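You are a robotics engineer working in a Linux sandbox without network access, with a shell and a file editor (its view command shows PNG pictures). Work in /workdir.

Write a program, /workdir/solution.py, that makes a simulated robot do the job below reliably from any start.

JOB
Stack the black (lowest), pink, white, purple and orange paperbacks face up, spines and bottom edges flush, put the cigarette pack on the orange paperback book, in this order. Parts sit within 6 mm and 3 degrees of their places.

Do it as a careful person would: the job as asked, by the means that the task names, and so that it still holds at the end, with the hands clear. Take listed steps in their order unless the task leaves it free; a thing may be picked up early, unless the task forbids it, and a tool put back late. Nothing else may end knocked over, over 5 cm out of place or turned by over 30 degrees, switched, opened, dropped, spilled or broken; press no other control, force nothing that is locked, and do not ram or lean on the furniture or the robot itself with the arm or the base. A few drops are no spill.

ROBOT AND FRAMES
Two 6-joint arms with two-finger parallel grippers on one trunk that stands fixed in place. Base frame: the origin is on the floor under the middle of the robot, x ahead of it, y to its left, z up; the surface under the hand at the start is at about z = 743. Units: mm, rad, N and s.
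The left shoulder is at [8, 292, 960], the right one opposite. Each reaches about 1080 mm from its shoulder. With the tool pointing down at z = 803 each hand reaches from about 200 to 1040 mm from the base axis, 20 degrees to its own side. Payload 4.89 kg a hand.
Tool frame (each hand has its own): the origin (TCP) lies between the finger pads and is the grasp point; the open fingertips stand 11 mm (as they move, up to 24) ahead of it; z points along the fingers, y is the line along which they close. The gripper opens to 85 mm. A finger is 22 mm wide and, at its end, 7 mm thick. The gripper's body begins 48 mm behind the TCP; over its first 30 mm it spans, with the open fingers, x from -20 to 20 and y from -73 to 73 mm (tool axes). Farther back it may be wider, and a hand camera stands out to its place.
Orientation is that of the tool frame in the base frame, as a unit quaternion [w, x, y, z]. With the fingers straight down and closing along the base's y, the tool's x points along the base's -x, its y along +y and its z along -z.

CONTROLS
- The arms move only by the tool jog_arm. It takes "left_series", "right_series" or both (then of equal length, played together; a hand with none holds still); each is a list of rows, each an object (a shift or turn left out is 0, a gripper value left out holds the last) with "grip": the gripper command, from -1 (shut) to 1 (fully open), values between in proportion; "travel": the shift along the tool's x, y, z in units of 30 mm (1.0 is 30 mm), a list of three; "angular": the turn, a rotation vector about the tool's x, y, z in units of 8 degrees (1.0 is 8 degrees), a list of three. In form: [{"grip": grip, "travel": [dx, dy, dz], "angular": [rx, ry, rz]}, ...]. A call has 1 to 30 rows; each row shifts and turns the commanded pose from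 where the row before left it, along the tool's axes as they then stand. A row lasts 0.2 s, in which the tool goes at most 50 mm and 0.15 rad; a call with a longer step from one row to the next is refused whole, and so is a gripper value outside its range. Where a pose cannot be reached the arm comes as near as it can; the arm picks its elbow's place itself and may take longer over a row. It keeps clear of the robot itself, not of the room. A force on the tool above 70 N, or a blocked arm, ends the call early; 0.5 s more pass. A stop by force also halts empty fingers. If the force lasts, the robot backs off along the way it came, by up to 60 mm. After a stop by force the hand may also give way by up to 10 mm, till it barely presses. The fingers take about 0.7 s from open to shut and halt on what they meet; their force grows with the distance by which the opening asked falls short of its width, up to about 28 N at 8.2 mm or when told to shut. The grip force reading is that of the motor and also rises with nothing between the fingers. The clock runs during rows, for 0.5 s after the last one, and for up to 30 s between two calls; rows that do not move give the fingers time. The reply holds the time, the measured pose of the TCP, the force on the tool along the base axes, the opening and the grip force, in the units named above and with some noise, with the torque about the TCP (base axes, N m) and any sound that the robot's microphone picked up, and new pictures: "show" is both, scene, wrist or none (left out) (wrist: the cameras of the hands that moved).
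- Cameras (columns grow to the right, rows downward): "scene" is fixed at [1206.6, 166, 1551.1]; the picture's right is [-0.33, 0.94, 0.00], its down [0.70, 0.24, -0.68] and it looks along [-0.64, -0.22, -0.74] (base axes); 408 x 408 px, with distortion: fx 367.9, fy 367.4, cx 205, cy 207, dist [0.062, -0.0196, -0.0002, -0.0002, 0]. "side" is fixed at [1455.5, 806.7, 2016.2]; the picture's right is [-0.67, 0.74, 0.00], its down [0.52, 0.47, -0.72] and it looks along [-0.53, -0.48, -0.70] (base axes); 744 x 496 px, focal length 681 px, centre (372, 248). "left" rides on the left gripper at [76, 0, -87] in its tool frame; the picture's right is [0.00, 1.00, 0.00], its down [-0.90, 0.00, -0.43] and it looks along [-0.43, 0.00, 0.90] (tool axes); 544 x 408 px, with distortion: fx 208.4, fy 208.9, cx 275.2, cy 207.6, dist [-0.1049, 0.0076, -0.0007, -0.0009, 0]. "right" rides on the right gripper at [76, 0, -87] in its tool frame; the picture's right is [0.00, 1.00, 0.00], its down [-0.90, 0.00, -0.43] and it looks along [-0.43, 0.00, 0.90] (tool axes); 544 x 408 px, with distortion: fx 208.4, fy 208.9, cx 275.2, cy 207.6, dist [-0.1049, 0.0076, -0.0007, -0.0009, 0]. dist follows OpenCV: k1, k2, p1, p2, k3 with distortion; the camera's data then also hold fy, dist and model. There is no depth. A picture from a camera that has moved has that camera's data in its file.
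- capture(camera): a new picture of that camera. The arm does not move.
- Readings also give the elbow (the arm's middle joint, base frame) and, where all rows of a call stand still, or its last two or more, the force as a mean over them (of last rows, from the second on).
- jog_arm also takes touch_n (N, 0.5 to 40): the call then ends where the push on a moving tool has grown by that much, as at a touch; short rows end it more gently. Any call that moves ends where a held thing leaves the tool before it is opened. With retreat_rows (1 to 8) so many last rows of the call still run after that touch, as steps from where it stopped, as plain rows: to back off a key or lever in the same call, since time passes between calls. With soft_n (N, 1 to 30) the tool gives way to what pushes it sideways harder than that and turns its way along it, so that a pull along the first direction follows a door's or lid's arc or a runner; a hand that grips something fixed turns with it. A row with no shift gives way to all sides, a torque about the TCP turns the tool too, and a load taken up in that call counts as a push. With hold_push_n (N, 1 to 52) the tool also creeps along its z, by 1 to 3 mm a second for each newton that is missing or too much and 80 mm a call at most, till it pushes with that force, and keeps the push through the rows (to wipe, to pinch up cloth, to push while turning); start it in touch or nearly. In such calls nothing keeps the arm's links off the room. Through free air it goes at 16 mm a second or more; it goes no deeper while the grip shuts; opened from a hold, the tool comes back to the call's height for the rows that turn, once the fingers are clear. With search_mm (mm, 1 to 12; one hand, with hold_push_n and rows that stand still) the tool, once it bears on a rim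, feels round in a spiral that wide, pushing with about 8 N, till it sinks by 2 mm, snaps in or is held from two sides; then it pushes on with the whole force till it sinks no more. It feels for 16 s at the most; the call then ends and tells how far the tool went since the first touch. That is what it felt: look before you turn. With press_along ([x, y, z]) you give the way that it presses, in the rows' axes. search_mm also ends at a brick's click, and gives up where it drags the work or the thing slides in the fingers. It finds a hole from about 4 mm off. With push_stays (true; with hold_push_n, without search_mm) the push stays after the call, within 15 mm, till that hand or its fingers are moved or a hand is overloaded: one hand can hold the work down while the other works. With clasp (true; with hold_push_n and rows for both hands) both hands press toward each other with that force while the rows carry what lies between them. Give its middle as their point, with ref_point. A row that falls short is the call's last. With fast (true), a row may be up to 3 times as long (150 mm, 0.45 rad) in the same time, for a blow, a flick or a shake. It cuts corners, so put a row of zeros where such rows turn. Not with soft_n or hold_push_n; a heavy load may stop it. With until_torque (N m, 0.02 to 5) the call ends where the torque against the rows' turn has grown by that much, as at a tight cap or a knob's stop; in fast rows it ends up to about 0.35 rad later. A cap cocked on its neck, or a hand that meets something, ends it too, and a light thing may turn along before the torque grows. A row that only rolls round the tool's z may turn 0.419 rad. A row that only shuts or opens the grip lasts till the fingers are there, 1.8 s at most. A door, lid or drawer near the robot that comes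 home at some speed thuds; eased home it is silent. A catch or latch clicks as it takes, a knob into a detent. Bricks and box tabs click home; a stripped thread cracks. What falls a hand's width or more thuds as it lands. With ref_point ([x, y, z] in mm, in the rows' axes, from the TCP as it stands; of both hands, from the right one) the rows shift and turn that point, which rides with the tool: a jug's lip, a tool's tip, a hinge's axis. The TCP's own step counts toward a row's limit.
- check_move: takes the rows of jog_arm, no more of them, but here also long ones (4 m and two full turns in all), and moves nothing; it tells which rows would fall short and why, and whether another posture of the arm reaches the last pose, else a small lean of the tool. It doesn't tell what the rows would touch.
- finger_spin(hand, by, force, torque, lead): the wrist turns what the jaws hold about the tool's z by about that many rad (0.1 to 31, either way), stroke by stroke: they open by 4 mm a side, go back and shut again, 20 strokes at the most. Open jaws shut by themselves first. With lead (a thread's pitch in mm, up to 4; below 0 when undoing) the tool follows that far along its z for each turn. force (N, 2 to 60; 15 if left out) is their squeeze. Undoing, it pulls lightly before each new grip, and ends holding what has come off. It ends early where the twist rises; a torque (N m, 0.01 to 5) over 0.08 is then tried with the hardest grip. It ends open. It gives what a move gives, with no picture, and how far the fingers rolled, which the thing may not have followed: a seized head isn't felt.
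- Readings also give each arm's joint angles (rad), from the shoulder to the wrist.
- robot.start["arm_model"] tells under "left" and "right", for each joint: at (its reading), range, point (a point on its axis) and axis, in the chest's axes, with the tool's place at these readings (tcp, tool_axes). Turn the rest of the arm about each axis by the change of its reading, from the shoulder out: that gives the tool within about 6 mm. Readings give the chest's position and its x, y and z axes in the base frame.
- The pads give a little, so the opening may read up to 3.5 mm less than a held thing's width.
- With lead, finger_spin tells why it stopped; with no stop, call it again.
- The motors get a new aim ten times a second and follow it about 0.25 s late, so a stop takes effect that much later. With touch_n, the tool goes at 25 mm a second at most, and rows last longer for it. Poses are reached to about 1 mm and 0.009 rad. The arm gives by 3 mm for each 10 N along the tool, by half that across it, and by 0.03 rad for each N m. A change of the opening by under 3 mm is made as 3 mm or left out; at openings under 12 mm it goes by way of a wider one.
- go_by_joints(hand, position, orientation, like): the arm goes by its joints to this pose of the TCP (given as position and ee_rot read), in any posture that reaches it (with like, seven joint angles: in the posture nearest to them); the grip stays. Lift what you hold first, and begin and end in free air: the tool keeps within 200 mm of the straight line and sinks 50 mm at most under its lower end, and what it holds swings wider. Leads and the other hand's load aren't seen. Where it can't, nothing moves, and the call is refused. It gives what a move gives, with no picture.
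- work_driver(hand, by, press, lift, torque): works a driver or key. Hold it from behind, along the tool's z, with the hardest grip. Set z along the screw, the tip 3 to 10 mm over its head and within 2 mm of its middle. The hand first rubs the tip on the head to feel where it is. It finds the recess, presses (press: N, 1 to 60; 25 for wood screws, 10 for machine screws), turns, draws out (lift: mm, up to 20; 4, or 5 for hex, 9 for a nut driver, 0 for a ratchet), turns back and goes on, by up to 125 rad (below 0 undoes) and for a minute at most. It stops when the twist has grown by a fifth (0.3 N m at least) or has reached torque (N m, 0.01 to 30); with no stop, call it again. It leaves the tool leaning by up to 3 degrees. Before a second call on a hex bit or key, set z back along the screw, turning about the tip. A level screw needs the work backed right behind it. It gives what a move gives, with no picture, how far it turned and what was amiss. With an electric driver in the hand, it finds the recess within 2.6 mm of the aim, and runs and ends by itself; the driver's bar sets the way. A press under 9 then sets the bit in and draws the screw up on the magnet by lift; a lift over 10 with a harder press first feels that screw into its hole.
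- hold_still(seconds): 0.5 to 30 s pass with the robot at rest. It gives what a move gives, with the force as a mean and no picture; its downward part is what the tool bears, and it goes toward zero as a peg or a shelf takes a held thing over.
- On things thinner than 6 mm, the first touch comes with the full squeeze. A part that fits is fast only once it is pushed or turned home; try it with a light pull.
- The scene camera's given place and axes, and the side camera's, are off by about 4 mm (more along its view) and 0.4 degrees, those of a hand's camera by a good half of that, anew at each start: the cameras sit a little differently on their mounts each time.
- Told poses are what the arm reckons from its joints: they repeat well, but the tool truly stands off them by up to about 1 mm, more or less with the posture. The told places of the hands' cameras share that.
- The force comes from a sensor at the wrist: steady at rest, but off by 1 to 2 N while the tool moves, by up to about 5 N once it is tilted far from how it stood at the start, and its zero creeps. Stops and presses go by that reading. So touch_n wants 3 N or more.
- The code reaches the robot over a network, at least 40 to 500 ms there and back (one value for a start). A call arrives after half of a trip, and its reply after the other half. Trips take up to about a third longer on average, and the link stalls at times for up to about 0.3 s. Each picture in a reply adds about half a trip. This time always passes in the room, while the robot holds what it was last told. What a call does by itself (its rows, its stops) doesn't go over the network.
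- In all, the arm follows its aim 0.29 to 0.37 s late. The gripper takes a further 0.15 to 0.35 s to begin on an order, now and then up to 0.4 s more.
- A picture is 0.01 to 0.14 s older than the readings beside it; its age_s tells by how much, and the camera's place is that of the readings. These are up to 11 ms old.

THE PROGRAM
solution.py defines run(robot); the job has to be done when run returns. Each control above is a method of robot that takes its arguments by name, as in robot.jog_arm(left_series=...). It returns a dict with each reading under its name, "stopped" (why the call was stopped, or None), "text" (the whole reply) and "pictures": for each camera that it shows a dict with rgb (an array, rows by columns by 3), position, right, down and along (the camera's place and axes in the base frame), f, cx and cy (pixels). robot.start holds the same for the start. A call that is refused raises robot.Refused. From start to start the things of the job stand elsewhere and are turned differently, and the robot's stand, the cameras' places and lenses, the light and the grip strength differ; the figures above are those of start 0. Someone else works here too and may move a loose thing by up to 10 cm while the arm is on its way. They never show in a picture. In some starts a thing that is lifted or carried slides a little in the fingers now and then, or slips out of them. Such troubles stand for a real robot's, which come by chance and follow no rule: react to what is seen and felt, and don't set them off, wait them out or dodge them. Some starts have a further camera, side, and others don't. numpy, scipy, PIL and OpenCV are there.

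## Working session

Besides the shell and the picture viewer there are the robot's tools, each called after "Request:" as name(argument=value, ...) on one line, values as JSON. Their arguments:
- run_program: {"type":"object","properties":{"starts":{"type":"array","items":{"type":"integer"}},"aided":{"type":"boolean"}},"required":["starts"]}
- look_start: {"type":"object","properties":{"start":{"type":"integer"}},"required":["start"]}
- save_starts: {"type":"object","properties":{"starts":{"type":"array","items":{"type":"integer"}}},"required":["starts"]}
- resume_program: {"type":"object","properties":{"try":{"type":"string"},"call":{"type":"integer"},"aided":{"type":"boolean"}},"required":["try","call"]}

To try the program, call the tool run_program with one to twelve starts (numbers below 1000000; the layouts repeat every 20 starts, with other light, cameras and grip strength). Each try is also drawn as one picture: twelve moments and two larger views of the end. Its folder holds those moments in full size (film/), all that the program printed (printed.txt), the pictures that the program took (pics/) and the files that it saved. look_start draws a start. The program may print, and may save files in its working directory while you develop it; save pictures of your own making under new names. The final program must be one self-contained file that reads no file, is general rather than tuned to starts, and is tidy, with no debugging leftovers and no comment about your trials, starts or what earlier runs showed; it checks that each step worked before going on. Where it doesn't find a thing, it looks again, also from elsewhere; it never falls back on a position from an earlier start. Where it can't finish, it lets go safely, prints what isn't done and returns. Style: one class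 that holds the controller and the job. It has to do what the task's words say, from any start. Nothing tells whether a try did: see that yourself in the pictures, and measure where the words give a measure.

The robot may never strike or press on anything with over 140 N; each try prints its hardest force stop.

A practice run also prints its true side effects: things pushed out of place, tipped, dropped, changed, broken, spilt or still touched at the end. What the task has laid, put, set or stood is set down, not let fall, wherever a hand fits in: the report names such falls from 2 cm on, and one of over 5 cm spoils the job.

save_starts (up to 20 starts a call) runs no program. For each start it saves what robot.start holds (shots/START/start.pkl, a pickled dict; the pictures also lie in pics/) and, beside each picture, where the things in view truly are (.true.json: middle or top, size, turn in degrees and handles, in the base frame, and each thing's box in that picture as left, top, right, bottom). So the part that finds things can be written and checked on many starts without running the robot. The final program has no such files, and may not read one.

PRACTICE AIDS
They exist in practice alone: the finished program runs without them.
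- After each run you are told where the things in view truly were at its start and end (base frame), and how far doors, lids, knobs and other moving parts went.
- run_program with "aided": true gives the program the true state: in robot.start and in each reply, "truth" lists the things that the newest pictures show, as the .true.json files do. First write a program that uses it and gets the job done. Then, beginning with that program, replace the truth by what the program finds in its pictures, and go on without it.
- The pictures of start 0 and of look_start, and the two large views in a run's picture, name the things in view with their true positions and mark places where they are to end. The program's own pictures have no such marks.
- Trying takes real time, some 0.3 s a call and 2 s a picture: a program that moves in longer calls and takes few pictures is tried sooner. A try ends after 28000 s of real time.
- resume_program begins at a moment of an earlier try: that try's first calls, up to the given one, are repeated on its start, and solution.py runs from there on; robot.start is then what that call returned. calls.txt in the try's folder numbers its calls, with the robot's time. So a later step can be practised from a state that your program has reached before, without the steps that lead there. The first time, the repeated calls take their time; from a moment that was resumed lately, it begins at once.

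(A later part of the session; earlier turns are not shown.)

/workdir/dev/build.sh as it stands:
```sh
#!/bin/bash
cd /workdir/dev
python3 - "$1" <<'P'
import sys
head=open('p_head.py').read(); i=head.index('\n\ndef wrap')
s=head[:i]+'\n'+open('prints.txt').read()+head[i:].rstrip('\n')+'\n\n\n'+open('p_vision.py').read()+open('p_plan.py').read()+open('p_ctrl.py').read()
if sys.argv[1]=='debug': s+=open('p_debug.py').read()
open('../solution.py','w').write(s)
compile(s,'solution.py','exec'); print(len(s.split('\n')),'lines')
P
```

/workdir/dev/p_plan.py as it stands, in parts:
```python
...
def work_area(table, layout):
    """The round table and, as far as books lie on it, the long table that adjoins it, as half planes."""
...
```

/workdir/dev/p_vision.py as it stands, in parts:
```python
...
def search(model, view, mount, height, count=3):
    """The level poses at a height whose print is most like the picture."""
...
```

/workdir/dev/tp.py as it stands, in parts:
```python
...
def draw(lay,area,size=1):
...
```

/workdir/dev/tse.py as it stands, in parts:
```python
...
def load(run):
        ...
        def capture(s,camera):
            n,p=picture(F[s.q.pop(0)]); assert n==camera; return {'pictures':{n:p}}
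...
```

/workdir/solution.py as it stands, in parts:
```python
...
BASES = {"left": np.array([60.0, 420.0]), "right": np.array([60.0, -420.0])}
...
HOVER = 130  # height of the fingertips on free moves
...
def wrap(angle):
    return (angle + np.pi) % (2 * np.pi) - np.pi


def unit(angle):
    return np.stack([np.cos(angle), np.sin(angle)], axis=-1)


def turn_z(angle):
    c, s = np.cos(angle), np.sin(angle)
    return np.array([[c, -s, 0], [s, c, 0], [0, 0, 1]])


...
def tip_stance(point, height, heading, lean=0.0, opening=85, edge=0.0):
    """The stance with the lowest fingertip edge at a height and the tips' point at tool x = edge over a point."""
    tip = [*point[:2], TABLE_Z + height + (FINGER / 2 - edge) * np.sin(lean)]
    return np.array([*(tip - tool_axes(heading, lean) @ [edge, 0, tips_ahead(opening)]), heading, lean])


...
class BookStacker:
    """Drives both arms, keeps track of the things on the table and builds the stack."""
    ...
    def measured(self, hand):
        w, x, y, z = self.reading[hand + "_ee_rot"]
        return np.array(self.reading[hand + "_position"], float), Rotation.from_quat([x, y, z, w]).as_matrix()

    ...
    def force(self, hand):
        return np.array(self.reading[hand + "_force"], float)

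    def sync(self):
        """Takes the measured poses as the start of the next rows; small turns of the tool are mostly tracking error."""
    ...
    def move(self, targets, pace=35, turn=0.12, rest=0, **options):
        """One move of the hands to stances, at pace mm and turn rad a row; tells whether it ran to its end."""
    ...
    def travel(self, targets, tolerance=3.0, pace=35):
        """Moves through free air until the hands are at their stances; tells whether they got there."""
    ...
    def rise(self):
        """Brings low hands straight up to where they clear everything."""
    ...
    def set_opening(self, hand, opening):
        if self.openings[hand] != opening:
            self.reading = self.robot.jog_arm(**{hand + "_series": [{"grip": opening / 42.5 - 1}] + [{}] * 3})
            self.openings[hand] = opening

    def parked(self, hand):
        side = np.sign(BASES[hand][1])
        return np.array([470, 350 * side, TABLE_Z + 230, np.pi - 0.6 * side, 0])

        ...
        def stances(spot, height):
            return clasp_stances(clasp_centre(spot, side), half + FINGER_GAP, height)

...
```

```bash
cd /workdir/dev && cat > dragstat.py <<'E'
import re,glob,sys,numpy as np
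B={'left':np.array([60,420.]),'right':np.array([60,-420.])}
rows=[]
for f in sorted(sum([glob.glob('../runs/%s*/log.txt'%p) for p in sys.argv[1:]],[])):
    L=open(f).read().split('\n'); i=0
    idx=[i for i,l in enumerate(L) if 'PLAN' in l]+[len(L)]
    for a,b in zip(idx,idx[1:]):
        m=re.search(r"-> (\w+) \('drag', '', '\(([-\d.]+) ([-\d.]+) ([-\d.]+)\)",L[a])
        if not m: continue
        n=m[1]; tg=np.array([float(m[2]),float(m[3])])
        sees=[re.search(r'see \w+ %s \(([-\d.]+) ([-\d.]+) ([-\d.]+)\) lv([-\d.]+)'%n,l) for l in L[a:b]]; sees=[[float(x) for x in s.groups()] for s in sees if s]
        mv=[re.search(r"'pace': 7\} (\w+) \{'(\w+)': \(array\(\[(.*?)\]\), array\(\[(.*?)\]",l) for l in L[a:b]]; mv=[x for x in mv if x]
        if len(sees)<2 or len(mv)<2: continue
        h=mv[0][2]; F=np.array([[float(v) for v in x[4].split(',')] for x in mv if x[1]=='True'][1:] or [[0,0,1]])
        s0,s1=np.array(sees[0]),np.array(sees[-1]); d=tg-s0[:2]; out=(tg+s0[:2])/2-B[h]
        ang=np.degrees(np.arctan2(d[1],d[0])-np.arctan2(out[1],out[0])); ang=(ang+180)%360-180
        dist=max(np.linalg.norm(tg-B[h]),np.linalg.norm(s0[:2]-B[h]))
        rows.append((abs(ang),'%-14s %-6s %-5s lv%4.1f dist %4.0f len %3.0f ang %4.0f got %4.2f turn %5.1f Fn %4.1f..%4.1f mu %.2f'%(f.split('/')[2],n,h,s0[3],dist,np.linalg.norm(d),ang,(s1[:2]-s0[:2])@d/(d@d),(s1[2]-s0[2]+180)%360-180,F[:,2].min(),F[:,2].max(),np.median(np.hypot(F[:,0],F[:,1])/F[:,2]))))
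for _,r in sorted(rows): print(r)
E
python3 dragstat.py 013 014
```

```text
014_start206   black  right lv 6.3 dist  940 len 221 ang    2 got 0.79 turn -10.4 Fn  8.9..25.2 mu 0.46
014_start201   black  right lv 5.1 dist  694 len  50 ang   -2 got 0.43 turn  -0.7 Fn 20.0..20.6 mu 0.36
014_start201   black  right lv 7.4 dist  689 len 152 ang   -3 got 0.70 turn  -2.0 Fn 18.7..21.0 mu 0.39
014_start201   black  right lv 5.3 dist  697 len  32 ang    5 got 0.53 turn  -0.1 Fn 15.5..20.5 mu 0.44
014_start214   orange left  lv 0.0 dist  816 len 215 ang   -8 got 0.91 turn   2.1 Fn  7.2..13.1 mu 0.54
014_start207   black  right lv 6.3 dist  858 len 236 ang    9 got 0.81 turn -20.5 Fn 13.5..23.8 mu 0.39
014_start207   black  right lv 3.8 dist  932 len 122 ang   14 got 0.47 turn  -3.7 Fn 12.1..22.7 mu 0.30
014_start203   black  right lv 8.7 dist  837 len 263 ang   16 got 0.84 turn -22.7 Fn 12.4..24.1 mu 0.43
014_start202   orange left  lv 0.0 dist  714 len 209 ang  -21 got 1.02 turn  -0.1 Fn 24.3..26.6 mu 0.37
014_start206   black  right lv 0.0 dist  932 len  42 ang   29 got 0.71 turn  -6.6 Fn 17.3..17.3 mu 0.47
014_start205   black  right lv 6.9 dist  866 len 121 ang   40 got 0.96 turn  -1.0 Fn 18.1..28.2 mu 0.36
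014_start214   purple left  lv 0.0 dist  772 len  31 ang  -44 got 0.59 turn  -0.4 Fn 23.3..23.3 mu 0.42
014_start213   black  right lv 8.1 dist  936 len 242 ang   46 got 1.00 turn  -3.6 Fn 22.4..27.3 mu 0.40
014_start205   black  right lv 6.7 dist  771 len 187 ang   47 got 1.01 turn  -2.5 Fn 21.8..27.6 mu 0.41
014_start206   black  right lv 0.0 dist  990 len 124 ang   56 got 0.69 turn  -0.1 Fn 20.3..22.4 mu 0.52
014_start214   black  right lv 6.7 dist  705 len 170 ang   60 got 0.29 turn  -3.5 Fn 23.5..30.2 mu 0.39
014_start213   pack   left  lv 0.0 dist  999 len  36 ang   64 got 0.90 turn   0.7 Fn  6.9.. 6.9 mu 0.35
014_start213   black  right lv 6.2 dist  986 len 140 ang   67 got 0.59 turn  -0.9 Fn 17.4..24.1 mu 0.44
014_start206   black  right lv 0.0 dist  987 len  50 ang   68 got 0.88 turn  -0.2 Fn 20.4..20.4 mu 0.56
014_start203   black  right lv 5.6 dist  831 len 100 ang   69 got 0.16 turn  -3.7 Fn 22.9..27.3 mu 0.39
014_start203   black  right lv 6.0 dist  828 len  80 ang   70 got 0.10 turn  -3.0 Fn 22.3..22.7 mu 0.38
014_start214   black  right lv 6.9 dist  676 len 121 ang   73 got 0.63 turn   0.3 Fn 24.0..31.4 mu 0.39
014_start203   black  right lv 5.4 dist  822 len  72 ang   78 got 0.04 turn  -0.9 Fn 21.7..25.2 mu 0.39
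014_start203   black  right lv 5.6 dist  821 len  73 ang   78 got 0.04 turn  -1.0 Fn 23.3..25.3 mu 0.36
014_start203   black  right lv 5.9 dist  819 len  73 ang   79 got 0.06 turn  -1.6 Fn 23.4..25.5 mu 0.38
014_start213   pack   left  lv 0.0 dist  983 len 124 ang   80 got 0.83 turn  11.3 Fn  7.3.. 7.3 mu 0.48
014_start203   black  right lv 5.4 dist  819 len  63 ang   81 got 0.02 turn  -0.9 Fn 14.9..25.5 mu 0.44
014_start203   black  right lv 0.0 dist  815 len  54 ang   84 got 0.30 turn  -0.1 Fn 21.2..21.2 mu 0.42
014_start203   black  right lv 0.0 dist  811 len  67 ang   88 got 0.09 turn   0.0 Fn 21.8..24.8 mu 0.42
014_start203   black  right lv 0.0 dist  811 len  67 ang   88 got 0.01 turn   0.0 Fn 21.8..24.3 mu 0.40
014_start203   black  right lv 0.0 dist  810 len  67 ang   89 got 0.00 turn   0.0 Fn 23.3..26.6 mu 0.39
014_start203   pack   left  lv 0.0 dist  870 len 194 ang   97 got 0.33 turn   2.9 Fn  0.3.. 9.4 mu 0.40
014_start202   black  right lv 7.3 dist  528 len 222 ang   97 got 0.91 turn   0.5 Fn 21.1..30.0 mu 0.38
014_start206   pink   right lv 0.0 dist  706 len  43 ang -101 got 0.86 turn   0.0 Fn 23.9..23.9 mu 0.46
014_start206   pack   left  lv 0.0 dist  955 len  93 ang  107 got 0.61 turn  -2.1 Fn  7.9.. 9.3 mu 0.57
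014_start207   pack   left  lv 0.0 dist  867 len 170 ang  111 got 0.29 turn  -6.0 Fn  0.3.. 9.5 mu 0.26
014_start201   orange left  lv 0.0 dist  468 len  23 ang -111 got 0.73 turn  -0.4 Fn 19.8..19.8 mu 0.32
014_start205   pack   left  lv 0.0 dist  869 len 170 ang  113 got 0.76 turn  -1.0 Fn  8.4..10.7 mu 0.43
014_start203   orange left  lv 0.0 dist  522 len  81 ang -113 got 0.80 turn  -1.5 Fn 11.2..27.4 mu 0.27
014_start206   black  right lv 0.0 dist  985 len 136 ang  117 got 0.76 turn  -0.4 Fn 21.2..24.2 mu 0.48
014_start214   orange left  lv 0.0 dist  796 len  85 ang -118 got 0.89 turn  -0.6 Fn 20.2..25.5 mu 0.29
014_start206   orange left  lv 0.0 dist  753 len 187 ang -121 got 0.84 turn   1.2 Fn 26.0..27.8 mu 0.10
014_start202   orange left  lv 0.0 dist  718 len 156 ang -122 got 0.98 turn   0.7 Fn 26.4..28.1 mu 0.31
014_start205   orange left  lv 0.0 dist  602 len  79 ang -124 got 0.96 turn   0.0 Fn 21.8..28.1 mu 0.21
014_start213   purple left  lv 0.0 dist  791 len 156 ang  159 got 0.96 turn  -0.3 Fn 20.6..29.3 mu 0.45
014_start214   pack   left  lv 0.0 dist  913 len  57 ang  163 got 0.44 turn   0.9 Fn  7.0.. 7.0 mu 0.49
014_start202   black  right lv 6.9 dist  695 len 171 ang  171 got 0.98 turn   1.0 Fn 24.6..30.2 mu 0.37
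014_start206   purple left  lv 0.0 dist  674 len  23 ang  172 got 0.75 turn   0.0 Fn 21.3..21.3 mu 0.46
014_start206   black  left  lv 0.0 dist  912 len  25 ang  177 got 0.97 turn   0.0 Fn 22.0..22.0 mu 0.42
```

```bash
cd /workdir/dev && cat > exp_drag.py <<'E'


np.set_printoptions(precision=1, suppress=True, linewidth=200)
def run(robot):
    job=BookStacker(robot); hand='right'
    def truth():
        for cam in ('right','scene'):
            for x in robot.capture(camera=cam)['truth']:
                if x['name'].startswith('black'): return np.array(x['centre'],float),x['yaw']
    def trial(direction,rel,push,opening=85,lean=0,pace=7,length=50):
        job.rise(); job.set_opening(hand,opening)
        c,y0=truth(); d=np.radians(direction); out=c[:2]-BASES[hand]
        mid=np.pi+np.arctan2(out[1],out[0]); heading=mid+wrap(2*(d+np.radians(rel)-mid))/2 if not lean else mid+wrap(d+np.radians(rel)-mid)
        st=lambda h: tip_stance(c,h,heading,np.radians(lean),opening)
        job.travel({hand:st(HOVER)},tolerance=10); job.travel({hand:st(28)})
        F0=job.force(hand); job.sync(); job.move({hand:st(15)},pace=3,touch_n=4); job.sync()
        t=job.stances[hand].copy(); depth=push/2.2
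        for _ in range(3):
            job.move({hand:t+[0,0,-depth,0,0]},pace=4,rest=1); depth+=(push-(job.force(hand)-F0)[2])/2.2
        f1=job.force(hand)-F0; w=job.reading[hand+'_gripper_width']; fs=[]
        for s in (.5,1):
            ok=job.move({hand:t+[*(s*length*unit(d)),-depth,0,0]},pace=pace); fs.append(turn_z(-d)@(job.force(hand)-F0))
        tip=job.measured(hand)[0]-t[:3]; w2=job.reading[hand+'_gripper_width']
        job.rise(); c1,y1=truth()
        print('dir',direction,'rel',rel,'push',push,'open',opening,'lean',lean,'pace',pace,'| depth %.1f'%depth,'F',f1,*fs,'tcp',turn_z(-d)@tip,'w',w,w2,'book',(turn_z(-d)@(c1-c))[:2],y1-y0,ok)
        return (turn_z(-d)@(c1-c))[0]
    job.rise(); job.travel({'left':job.parked('left')},tolerance=10)
    home=truth()[0]
    for kw in [dict(rel=90,push=25),dict(rel=0,push=25),dict(rel=90,push=42),dict(rel=0,push=42),dict(rel=90,push=25,opening=50),dict(rel=0,push=25,opening=50),
               dict(rel=90,push=25,opening=15),dict(rel=90,push=25,pace=2.5),dict(rel=90,push=25,pace=16),dict(rel=0,push=25,lean=8),dict(rel=180,push=25,lean=8),dict(rel=0,push=14)]:
        c=truth()[0]
        trial(110 if (c-home)[1]<15 else -70,**kw)
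E
./build.sh final && cat exp_drag.py >> ../solution.py; sed -n 128,132p ../runs/014_start203/calls.txt | cut -c1-150
```

```text
1245 lines
128 243.9 s capture
129 244.3 s capture
130 244.6 s capture
131 252.5 s jog_arm
132 252.7 s capture
```

Request:
resume_program(try="014_start203", call=213, aided=true)

```text
start 203: the program ran to its end; ended at 620 s after 162 calls; force stops 0; side effects: none; picture: runs/015_start203/film.png
truly, at the start (base frame, mm): black paperback book middle [618.0, -244.0, 755.0], turned 91.0 degrees; pale pink paperback book middle [568.0, -145.0, 745.0], turned 141.0 degrees; white paperback book middle [429.0, -7.0, 746.0], turned 150.0 degrees; purple paperback book middle [565.0, 211.0, 748.0], turned 91.0 degrees; orange paperback book middle [581.0, 397.0, 747.0], turned 126.0 degrees; cigarette pack middle [853.0, 59.0, 753.0], turned 143.0 degrees; cover of the purple paperback book middle [565.0, 211.0, 762.0], turned to -0.0 degrees (shut 0.0, open 180.0); front half of the purple paperback book middle [565.0, 211.0, 757.0], turned to -0.0 degrees (shut 0.0, open 180.0); cover of the orange paperback book middle [581.0, 397.0, 758.0], turned to -0.0 degrees (shut 0.0, open 180.0); front half of the orange paperback book middle [581.0, 397.0, 754.0], turned to -0.0 degrees (shut 0.0, open 180.0); cover of the black paperback book middle [619.0, -245.0, 771.0], turned to -0.0 degrees (shut 0.0, open 180.0); cover of the pale pink paperback book middle [568.0, -145.0, 751.0], turned to -0.0 degrees (shut 0.0, open 180.0); front half of the black paperback book middle [618.0, -244.0, 765.0], turned to -0.0 degrees (shut 0.0, open 180.0); front half of the pale pink paperback book middle [568.0, -145.0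, 749.0], turned to -0.0 degrees (shut 0.0, open 180.0); cover of the white paperback book middle [429.0, -7.0, 754.0], turned to -0.0 degrees (shut 0.0, open 180.0); front half of the white paperback book middle [429.0, -7.0, 751.0], turned to -0.0 degrees (shut 0.0, open 180.0)
truly, at the end (base frame, mm): black paperback book middle [794.0, -65.0, 748.0], turned 58.0 degrees; pale pink paperback book middle [569.0, -144.0, 745.0], turned 141.0 degrees; white paperback book middle [429.0, -7.0, 746.0], turned 150.0 degrees; purple paperback book middle [565.0, 211.0, 748.0], turned 91.0 degrees; orange paperback book middle [581.0, 397.0, 747.0], turned 126.0 degrees; cigarette pack middle [865.0, 124.0, 753.0], turned 145.0 degrees; cover of the black paperback book middle [794.0, -65.0, 763.0], turned to -0.0 degrees (shut 0.0, open 180.0); front half of the black paperback book middle [794.0, -65.0, 758.0], turned to -0.0 degrees (shut 0.0, open 180.0); cigarette pack lid middle [841.0, 89.0, 756.0], turned to -0.0 degrees (shut 0.0, open 150.0); cover of the orange paperback book middle [581.0, 397.0, 758.0], turned to -0.0 degrees (shut 0.0, open 180.0); front half of the orange paperback book middle [581.0, 397.0, 754.0], turned to -0.0 degrees (shut 0.0, open 180.0); cover of the purple paperback book middle [565.0, 211.0, 762.0], turned to -0.0 degrees (shut 0.0, open 180.0); front half of the purple paperback book middle [565.0, 211.0, 757.0], turned to -0.0 degrees (shut 0.0, open 180.0); cover of the pale pink paperback book middle [569.0, -144.0, 751.0], turned to -0.0 degrees (shut 0.0, open 180.0); front half of the pale pink paperback book middle [569.0, -144.0, 749.0], turned to -0.0 degrees (shut 0.0, open 180.0); cover of the white paperback book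 middle [429.0, -7.0, 754.0], turned to -0.0 degrees (shut 0.0, open 180.0)
truly, parts that move: cover of the purple paperback book turns from 0 (shut) to 180 (open) degrees: -0 at the start, -0 to -0 on the way, -0 at the end; front half of the purple paperback book turns from 0 (shut) to 180 (open) degrees: -0 at the start, -0 to -0 on the way, -0 at the end; cover of the orange paperback book turns from 0 (shut) to 180 (open) degrees: -0 at the start, -0 to -0 on the way, -0 at the end; front half of the orange paperback book turns from 0 (shut) to 180 (open) degrees: -0 at the start, -0 to -0 on the way, -0 at the end; cover of the black paperback book turns from 0 (shut) to 180 (open) degrees: -0 at the start, -0 to -0 on the way, -0 at the end; cover of the pale pink paperback book turns from 0 (shut) to 180 (open) degrees: -0 at the start, -0 to -0 on the way, -0 at the end; front half of the black paperback book turns from 0 (shut) to 180 (open) degrees: -0 at the start, -0 to -0 on the way, -0 at the end; front half of the pale pink paperback book turns from 0 (shut) to 180 (open) degrees: -0 at the start, -0 to -0 on the way, -0 at the end
dir 110 rel 90 push 25 open 85 lean 0 pace 7 | depth 13.8 F [-6.  -2.3 24.6] [-9.1 -0.8 21.5] [-9.5 -1.3 21.8] tcp [45.5 -2.5 -1.5] w 86.0 86.8 book [ 0.9 -0.3] 0.0 True
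dir 110 rel 0 push 25 open 85 lean 0 pace 7 | depth 14.0 F [-3.8  0.  24.3] [-6.7  0.7 19.6] [-7.   0.2 16.6] tcp [45.9 -1.6 -4.4] w 85.5 88.1 book [22.1 -0.6] 0.0 True
dir -70 rel 90 push 42 open 85 lean 0 pace 7 | depth 25.7 F [-4.2 -1.  41.4] [-9.2 -0.2 30.6] [-10.    0.6  20.3] tcp [ 44.5   2.2 -13.9] w 88.1 88.1 book [21.2 -0.3] 1.0 True
dir 110 rel 0 push 42 open 85 lean 0 pace 7 | depth 22.9 F [-5.6 -1.1 41.6] [-8.6  1.1 32.8] [-9.6 -0.2 25.5] tcp [44.7 -2.9 -9. ] w 86.0 88.1 book [14.5 -1. ] 0.0 True
dir -70 rel 90 push 25 open 50 lean 0 pace 7 | depth 16.3 F [-0.2 -0.9 21.7] [ 0.6 -0.7  3.1] [-5.8  1.1 25.7] tcp [47.9  3.  -3.1] w 53.6 57.5 book [0. 0.] 0.0 True
dir -70 rel 0 push 25 open 50 lean 0 pace 7 | depth 15.9 F [ 0.8  0.2 24.2] [-4.5 -0.1  9.9] [-3.3  1.1  7.1] tcp [ 48.4  -0.2 -12.5] w 50.0 54.7 book [0. 0.] 0.0 True
dir -70 rel 90 push 25 open 15 lean 0 pace 7 | depth 14.0 F [-6.4 -2.3 25.8] [-5.1 -1.  22.6] [-6.  -0.7 22.9] tcp [47.6  2.1 -0.7] w 14.8 4.3 book [1.3 0.6] 0.0 True
dir -70 rel 90 push 25 open 85 lean 0 pace 2.5 | depth 14.1 F [-5.9 -2.  24.5] [-9.   1.6 21.8] [-9.1  0.4 21.6] tcp [46.4  3.2 -1.7] w 86.0 86.8 book [0. 0.] 0.0 True
dir -70 rel 90 push 25 open 85 lean 0 pace 16 | depth 14.5 F [-5.9 -2.2 24. ] [-9.6  0.5 23.1] [-9.6  0.8 23.1] tcp [45.2  2.2 -1.5] w 86.0 86.8 book [27.9  0.5] 0.0 True
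dir 110 rel 0 push 25 open 85 lean 8 pace 7 | depth 13.5 F [-4.5 -1.  24.9] [-6.  -0.2 18.8] [-5.1  0.5 14.3] tcp [47.4 -1.5 -5.5] w 85.5 88.1 book [11.  -1.9] 0.0 True
dir 110 rel 180 push 25 open 85 lean 8 pace 7 | depth 14.0 F [-3.6  0.  24.3] [-5.8  0.1 17.6] [-6.4 -0.7 13.5] tcp [47.2 -0.6 -6.5] w 85.5 88.1 book [ 6.3 -0.2] 0.0 True
dir 110 rel 0 push 14 open 85 lean 0 pace 7 | depth 7.5 F [-3.4 -0.6 13.9] [-4.4 -0.  11.3] [-4.8  0.2  8.5] tcp [47.7 -1.4 -2.8] w 85.5 87.6 book [0. 0.] 0.0 True
```

```bash
cd /workdir/dev && cat tp.py | head -90; ls ../shots | tr '\n' ' '; ls
```

```text
import sys,pickle,time
for f in ('p_head.py','p_plan.py'): exec(open('/workdir/dev/'+f).read())
np.set_printoptions(precision=0,suppress=True,linewidth=200)
L=pickle.load(open('/workdir/dev/layouts.pkl','rb'))
def sim(i,seed=0,verbose=False):
    rng=np.random.default_rng(seed); C,sp=L[i]; sp={n:s.copy() for n,s in sp.items()}
    if seed:
        d=np.r_[rng.uniform(-25,25,2),0]; C=C+d[:2]; sp={n:s+d for n,s in sp.items()}
        for n in ('purple','orange','pack','white'):
            for _ in range(20):
                s=sp[n]+[*rng.uniform(-40,40,2),rng.uniform(-3.14,3.14) if n!='white' else rng.uniform(-.2,.2)]
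                if min(gap(outline(n,s),outline(m,sp[m])) for m in sp if m!=n)>5 and (n in('purple','orange') or np.linalg.norm(s[:2]-C)<255): sp[n]=s; break
    pts=np.vstack([C+RIM[1]*unit(np.radians(np.arange(0,360,10)))]+[corners(n,sp[n]) for n in ('purple','orange')])
    area=work_area(C,{n:SimpleNamespace(spot=s) for n,s in sp.items()})
    stack=[]; log=[]; t0=time.time(); tmax=0
    for it in range(25):
        if len(stack)==6: break
        lay={}
        for n in sp:
            lean=n=='black' and n not in stack and gap(outline(n,sp[n]),outline('pink',sp['pink']))<0
            lv=stack_level(n) if n in stack else (7 if lean else 0)
            lay[n]=SimpleNamespace(spot=sp[n],box=outline(n,sp[n]),level=lv,top=lv+SIZES[n][2],leaning=lean,fixed=n in stack)
        n=(BOOKS+(PACK,))[len(stack)]
        t1=time.time(); r=next_step(n,lay,area,flush(n,sp['black'])); tmax=max(tmax,time.time()-t1)
        if r is None: log.append('FAIL '+n); break
        m,st=r
        if st is None: stack.append(m); log.append('site%s'%np.r_[sp[m][:2],np.degrees(sp[m][2])].round().astype(int)); continue
        if st[0]=='drag':
            d=(st[1]-sp[m])*rng.uniform(.88,1); sp[m]=sp[m]+d+[0,0,rng.normal(0,.02)]; log.append('%s:drag%s'%(m[:2],d[:2].round().astype(int)))
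        else:
            a=lambda s:np.degrees(wrap(s[2]+st[1]*QUARTER-QUARTER))
            log.append('%s:%s%d'%(m[:2],st[0][0].upper(),st[1])+('(%d>%d)'%(a(sp[m]),a(st[2])) if m!=PACK else '')); sp[m]=st[2]+[*rng.normal(0,.7,2),0]
            if st[0]=='stack': stack.append(m)
    ok=len(stack)==6
    if not ok: pickle.dump((n,lay,area),open(f'/tmp/fail_{i}_{seed}.pkl','wb'))
    if verbose or not ok: print(i,seed,'OK' if ok else 'FAIL',len(log)-1,'%.0fs/%.0fs'%(time.time()-t0,tmax),' '.join(log),flush=True)
    return ok,len(log)-1
if __name__=='__main__':
    seed=int(sys.argv[1]); ids=list(map(int,sys.argv[2:])) or range(20)
    R=[sim(i,seed,True if seed==0 or sys.argv[2:] else False) for i in ids]; print(sum(r[0] for r in R),np.mean([r[1] for r in R]))

def draw(lay,area,size=1):
    im=np.full((1000,700,3),255,'u1'); P=lambda p:np.int32(np.stack([p[...,0]-350+0*p[...,0],550-p[...,1]],-1))
    X,Y=np.meshgrid(np.arange(700)+350,550-np.arange(1000)); G=np.dstack([X,Y]).astype(float)
    im[depth_inside(area,G)>0]=225
    for b in BASES.values(): cv2.circle(im,tuple(map(int,P(b))),900,(0,150,0),1)
    col=dict(black=(0,0,0),pink=(200,150,255),white=(200,200,0),purple=(160,0,120),orange=(0,120,255),pack=(0,120,0))
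    for n,t in lay.items():
        c=corners(n,t.spot)[[0,1,3,2]]; cv2.polylines(im,[P(c)],True,col[n],2); cv2.line(im,tuple(map(int,P(c[0]))),tuple(map(int,P(c[1]))),col[n],5)
    return im
0 1 10 11 12 13 14 15 16 17 18 19 2 3 4 5 6 7 8 9 adj.json
base.py
both.sh
build.sh
df.py
dragstat.py
e1.py
e2.py
e3.py
e4.py
e5.py
e6.py
e7.py
exp_drag.py
geo.py
lay.py
layouts.pkl
m.png
master.pkl
mktpl.py
mktpl2.py
mont.py
o.png
p_ctrl.py
p_ctrl_v1.py
p_debug.py
p_head.py
p_plan.py
p_vision.py
pack_tpl.py
pics.py
prints.txt
rect.pkl
side_0.png
side_12.png
side_16.png
side_4.png
side_8.png
tc.py
tp.py
ts.py
tse.py
tsf.py
tsv.py
tt.py
tv.py
```

```bash
cd /workdir/dev && cat > lay2.py <<'E'
exec(open('tp.py').read().replace("if __name__=='__main__':","if 0:"))
ims=[]
for i in range(20):
    C,sp=L[i]; lay={n:SimpleNamespace(spot=s) for n,s in sp.items()}
    im=draw(lay,work_area(C,lay)); cv2.putText(im,str(i),(10,60),0,2,(0,0,255),3); ims.append(cv2.resize(im[:,:],None,fx=.42,fy=.42,interpolation=cv2.INTER_AREA))
cv2.imwrite('m.png',np.vstack([np.hstack(ims[k*7:k*7+7]+[ims[0]*0]*(7-len(ims[k*7:k*7+7]))) for k in range(3)]))
E
python3 lay2.py
```

```text
(no output)
```

View /workdir/dev/m.png

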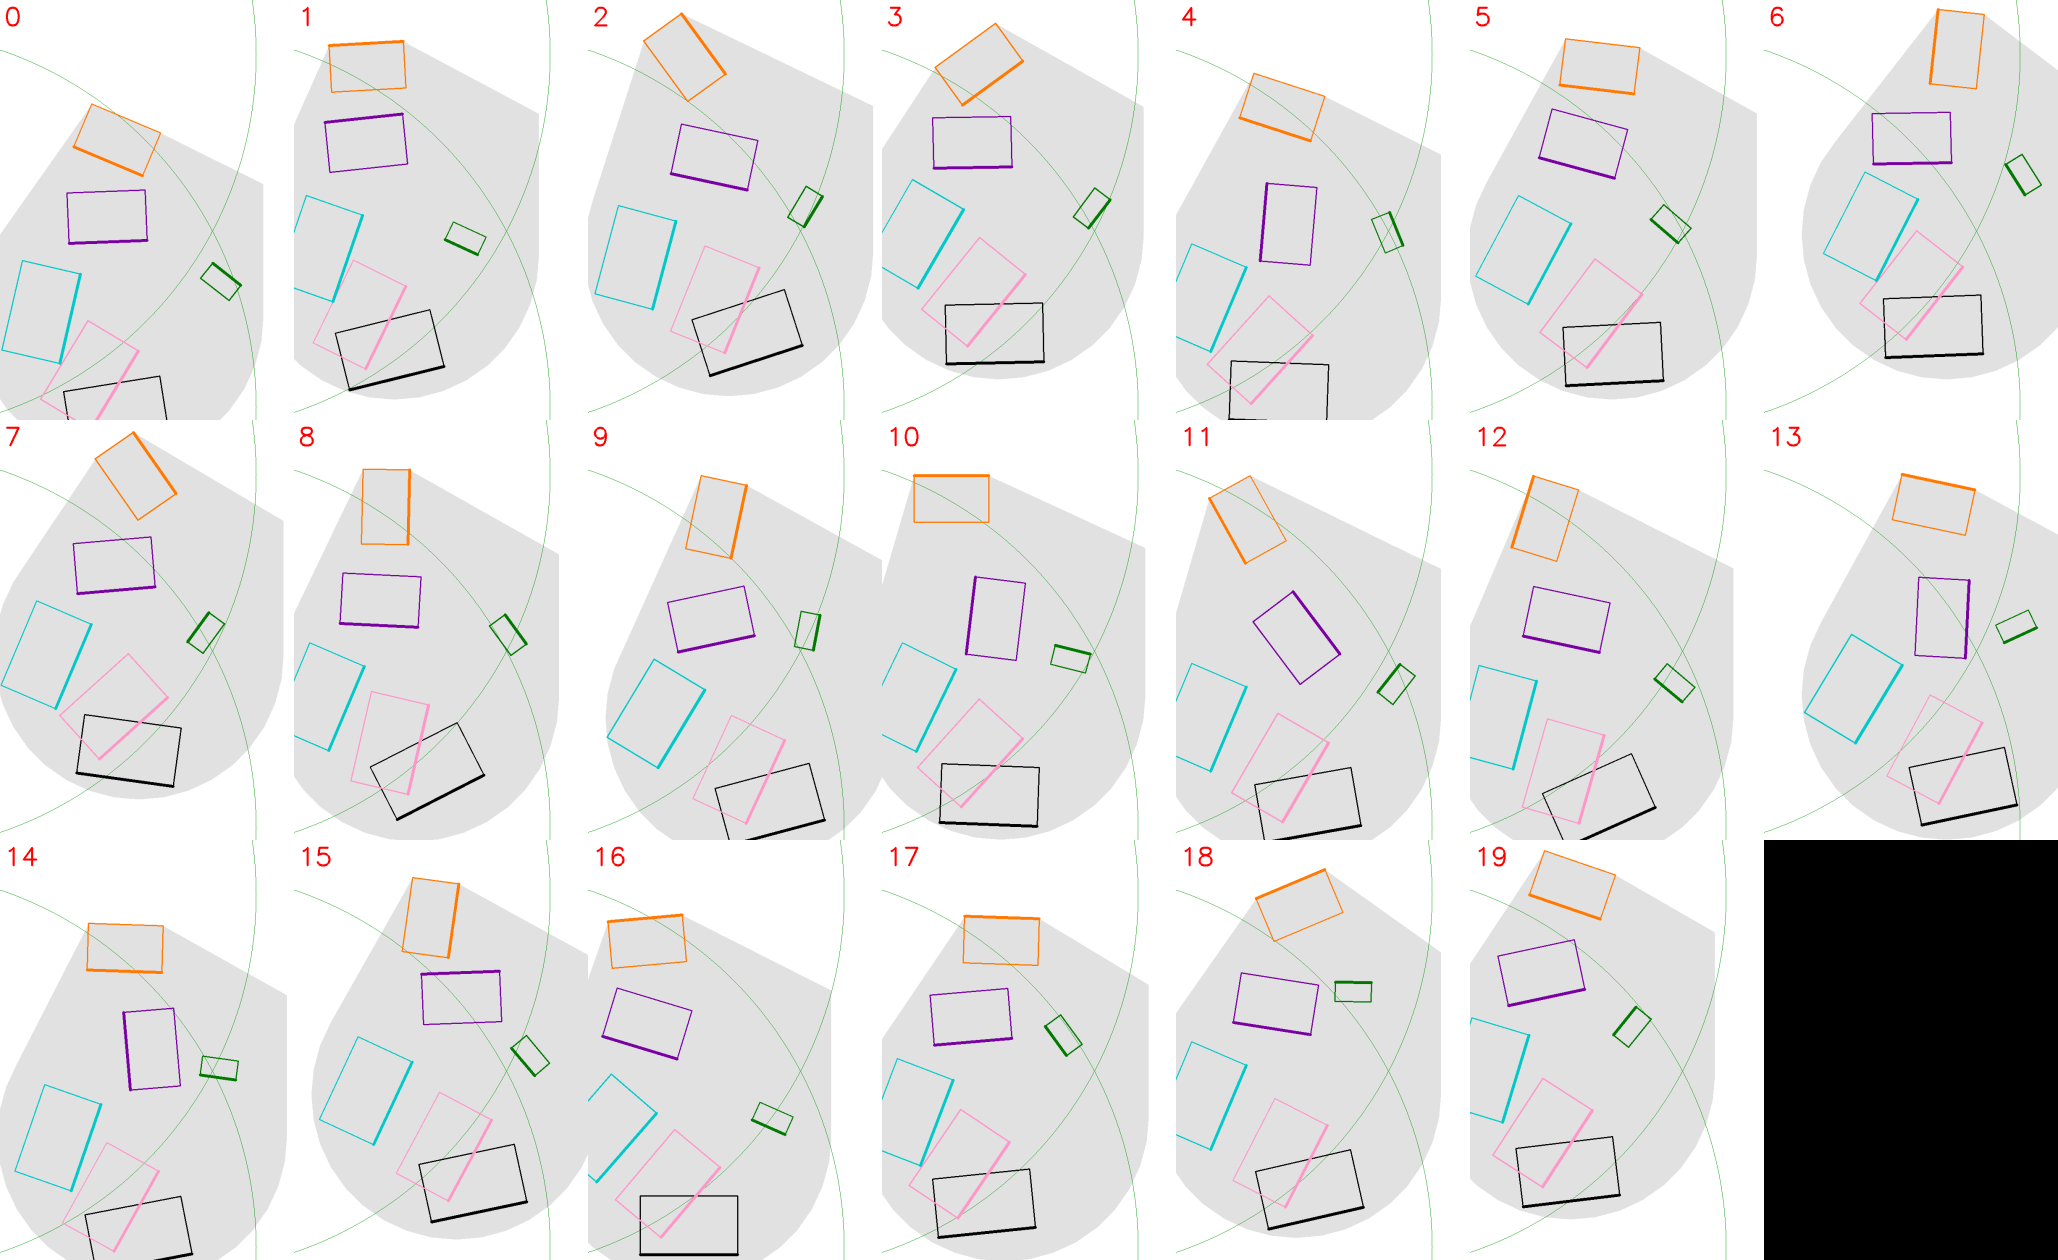

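```bash
cd /workdir/dev && python3 - <<'E'
import json,glob,pickle,numpy as np
L=pickle.load(open('layouts.pkl','rb'))
names=set()
for i in range(20):
    C,sp=L[i]; T={}
    for f in glob.glob(f'../shots/{i}/pics/*.true.json'):
        d=json.load(open(f)); d=d if isinstance(d,list) else d.get('things',d)
        for x in d: T[x['name']]=x
    names|=set(T)
    B=np.array([[60,420],[60,-420]])
    print(i,C.round(),'orange rel',(sp['orange'][:2]-C).round(),int(np.degrees(sp['orange'][2])),'packdist',int(np.linalg.norm(sp['pack'][:2]-B,axis=1).min()),[(k[:6],(np.array(v['centre'])-[*C,743]).round().tolist(),v.get('size'),v.get('yaw')) for k,v in T.items() if k.startswith(('yellow','blue'))][:2])
print(names)
E
```

```text
0 [ 632. -204.] orange rel [ -3. 421.] 67 packdist 868 []
1 [588. -56.] orange rel [-63. 447.] -87 packdist 806 []
2 [684. -48.] orange rel [-104.  461.] -144 packdist 884 []
3 [628.  -8.] orange rel [-47. 405.] 126 packdist 870 []
4 [ 636. -156.] orange rel [-33. 451.] 72 packdist 895 []
5 [688. -56.] orange rel [-29. 448.] 83 packdist 867 []
6 [784.  -8.] orange rel [ 26. 441.] -6 packdist 951 []
7 [680.  -8.] orange rel [ -7. 424.] -145 packdist 866 []
8 [ 636. -108.] orange rel [-68. 451.] 179 packdist 886 []
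9 [ 736. -160.] orange rel [-81. 479.] 168 packdist 892 []
10 [ 632. -104.] orange rel [-117.  466.] -90 packdist 840 []
11 [ 636. -156.] orange rel [-115.  469.] 29 packdist 883 []
12 [ 632. -156.] orange rel [-103.  471.] -17 packdist 850 []
13 [ 784. -104.] orange rel [-30. 452.] -102 packdist 961 []
14 [ 688. -156.] orange rel [-40. 449.] 88 packdist 911 []
15 [736. -56.] orange rel [-61. 421.] 172 packdist 935 []
16 [ 584. -156.] orange rel [-93. 464.] -85 packdist 791 []
17 [ 640. -108.] orange rel [ -6. 418.] -92 packdist 796 []
18 [636. -52.] orange rel [  8. 446.] -67 packdist 748 []
19 [588.  -8.] orange rel [  6. 451.] 71 packdist 746 []
{'cigarette pack', 'front half of the pale pink paperback book', 'cover of the purple paperback book', 'front half of the black paperback book', 'cover of the black paperback book', 'front half of the orange paperback book', 'black paperback book', 'cover of the pale pink paperback book', 'front half of the yellow paperback book', 'pale pink paperback book', 'purple paperback book', 'cover of the white paperback book', 'cover of the orange paperback book', 'front half of the purple paperback book', 'orange paperback book', 'front half of the white paperback book', 'cigarette pack lid', 'cover of the yellow paperback book', 'white paperback book'}
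```

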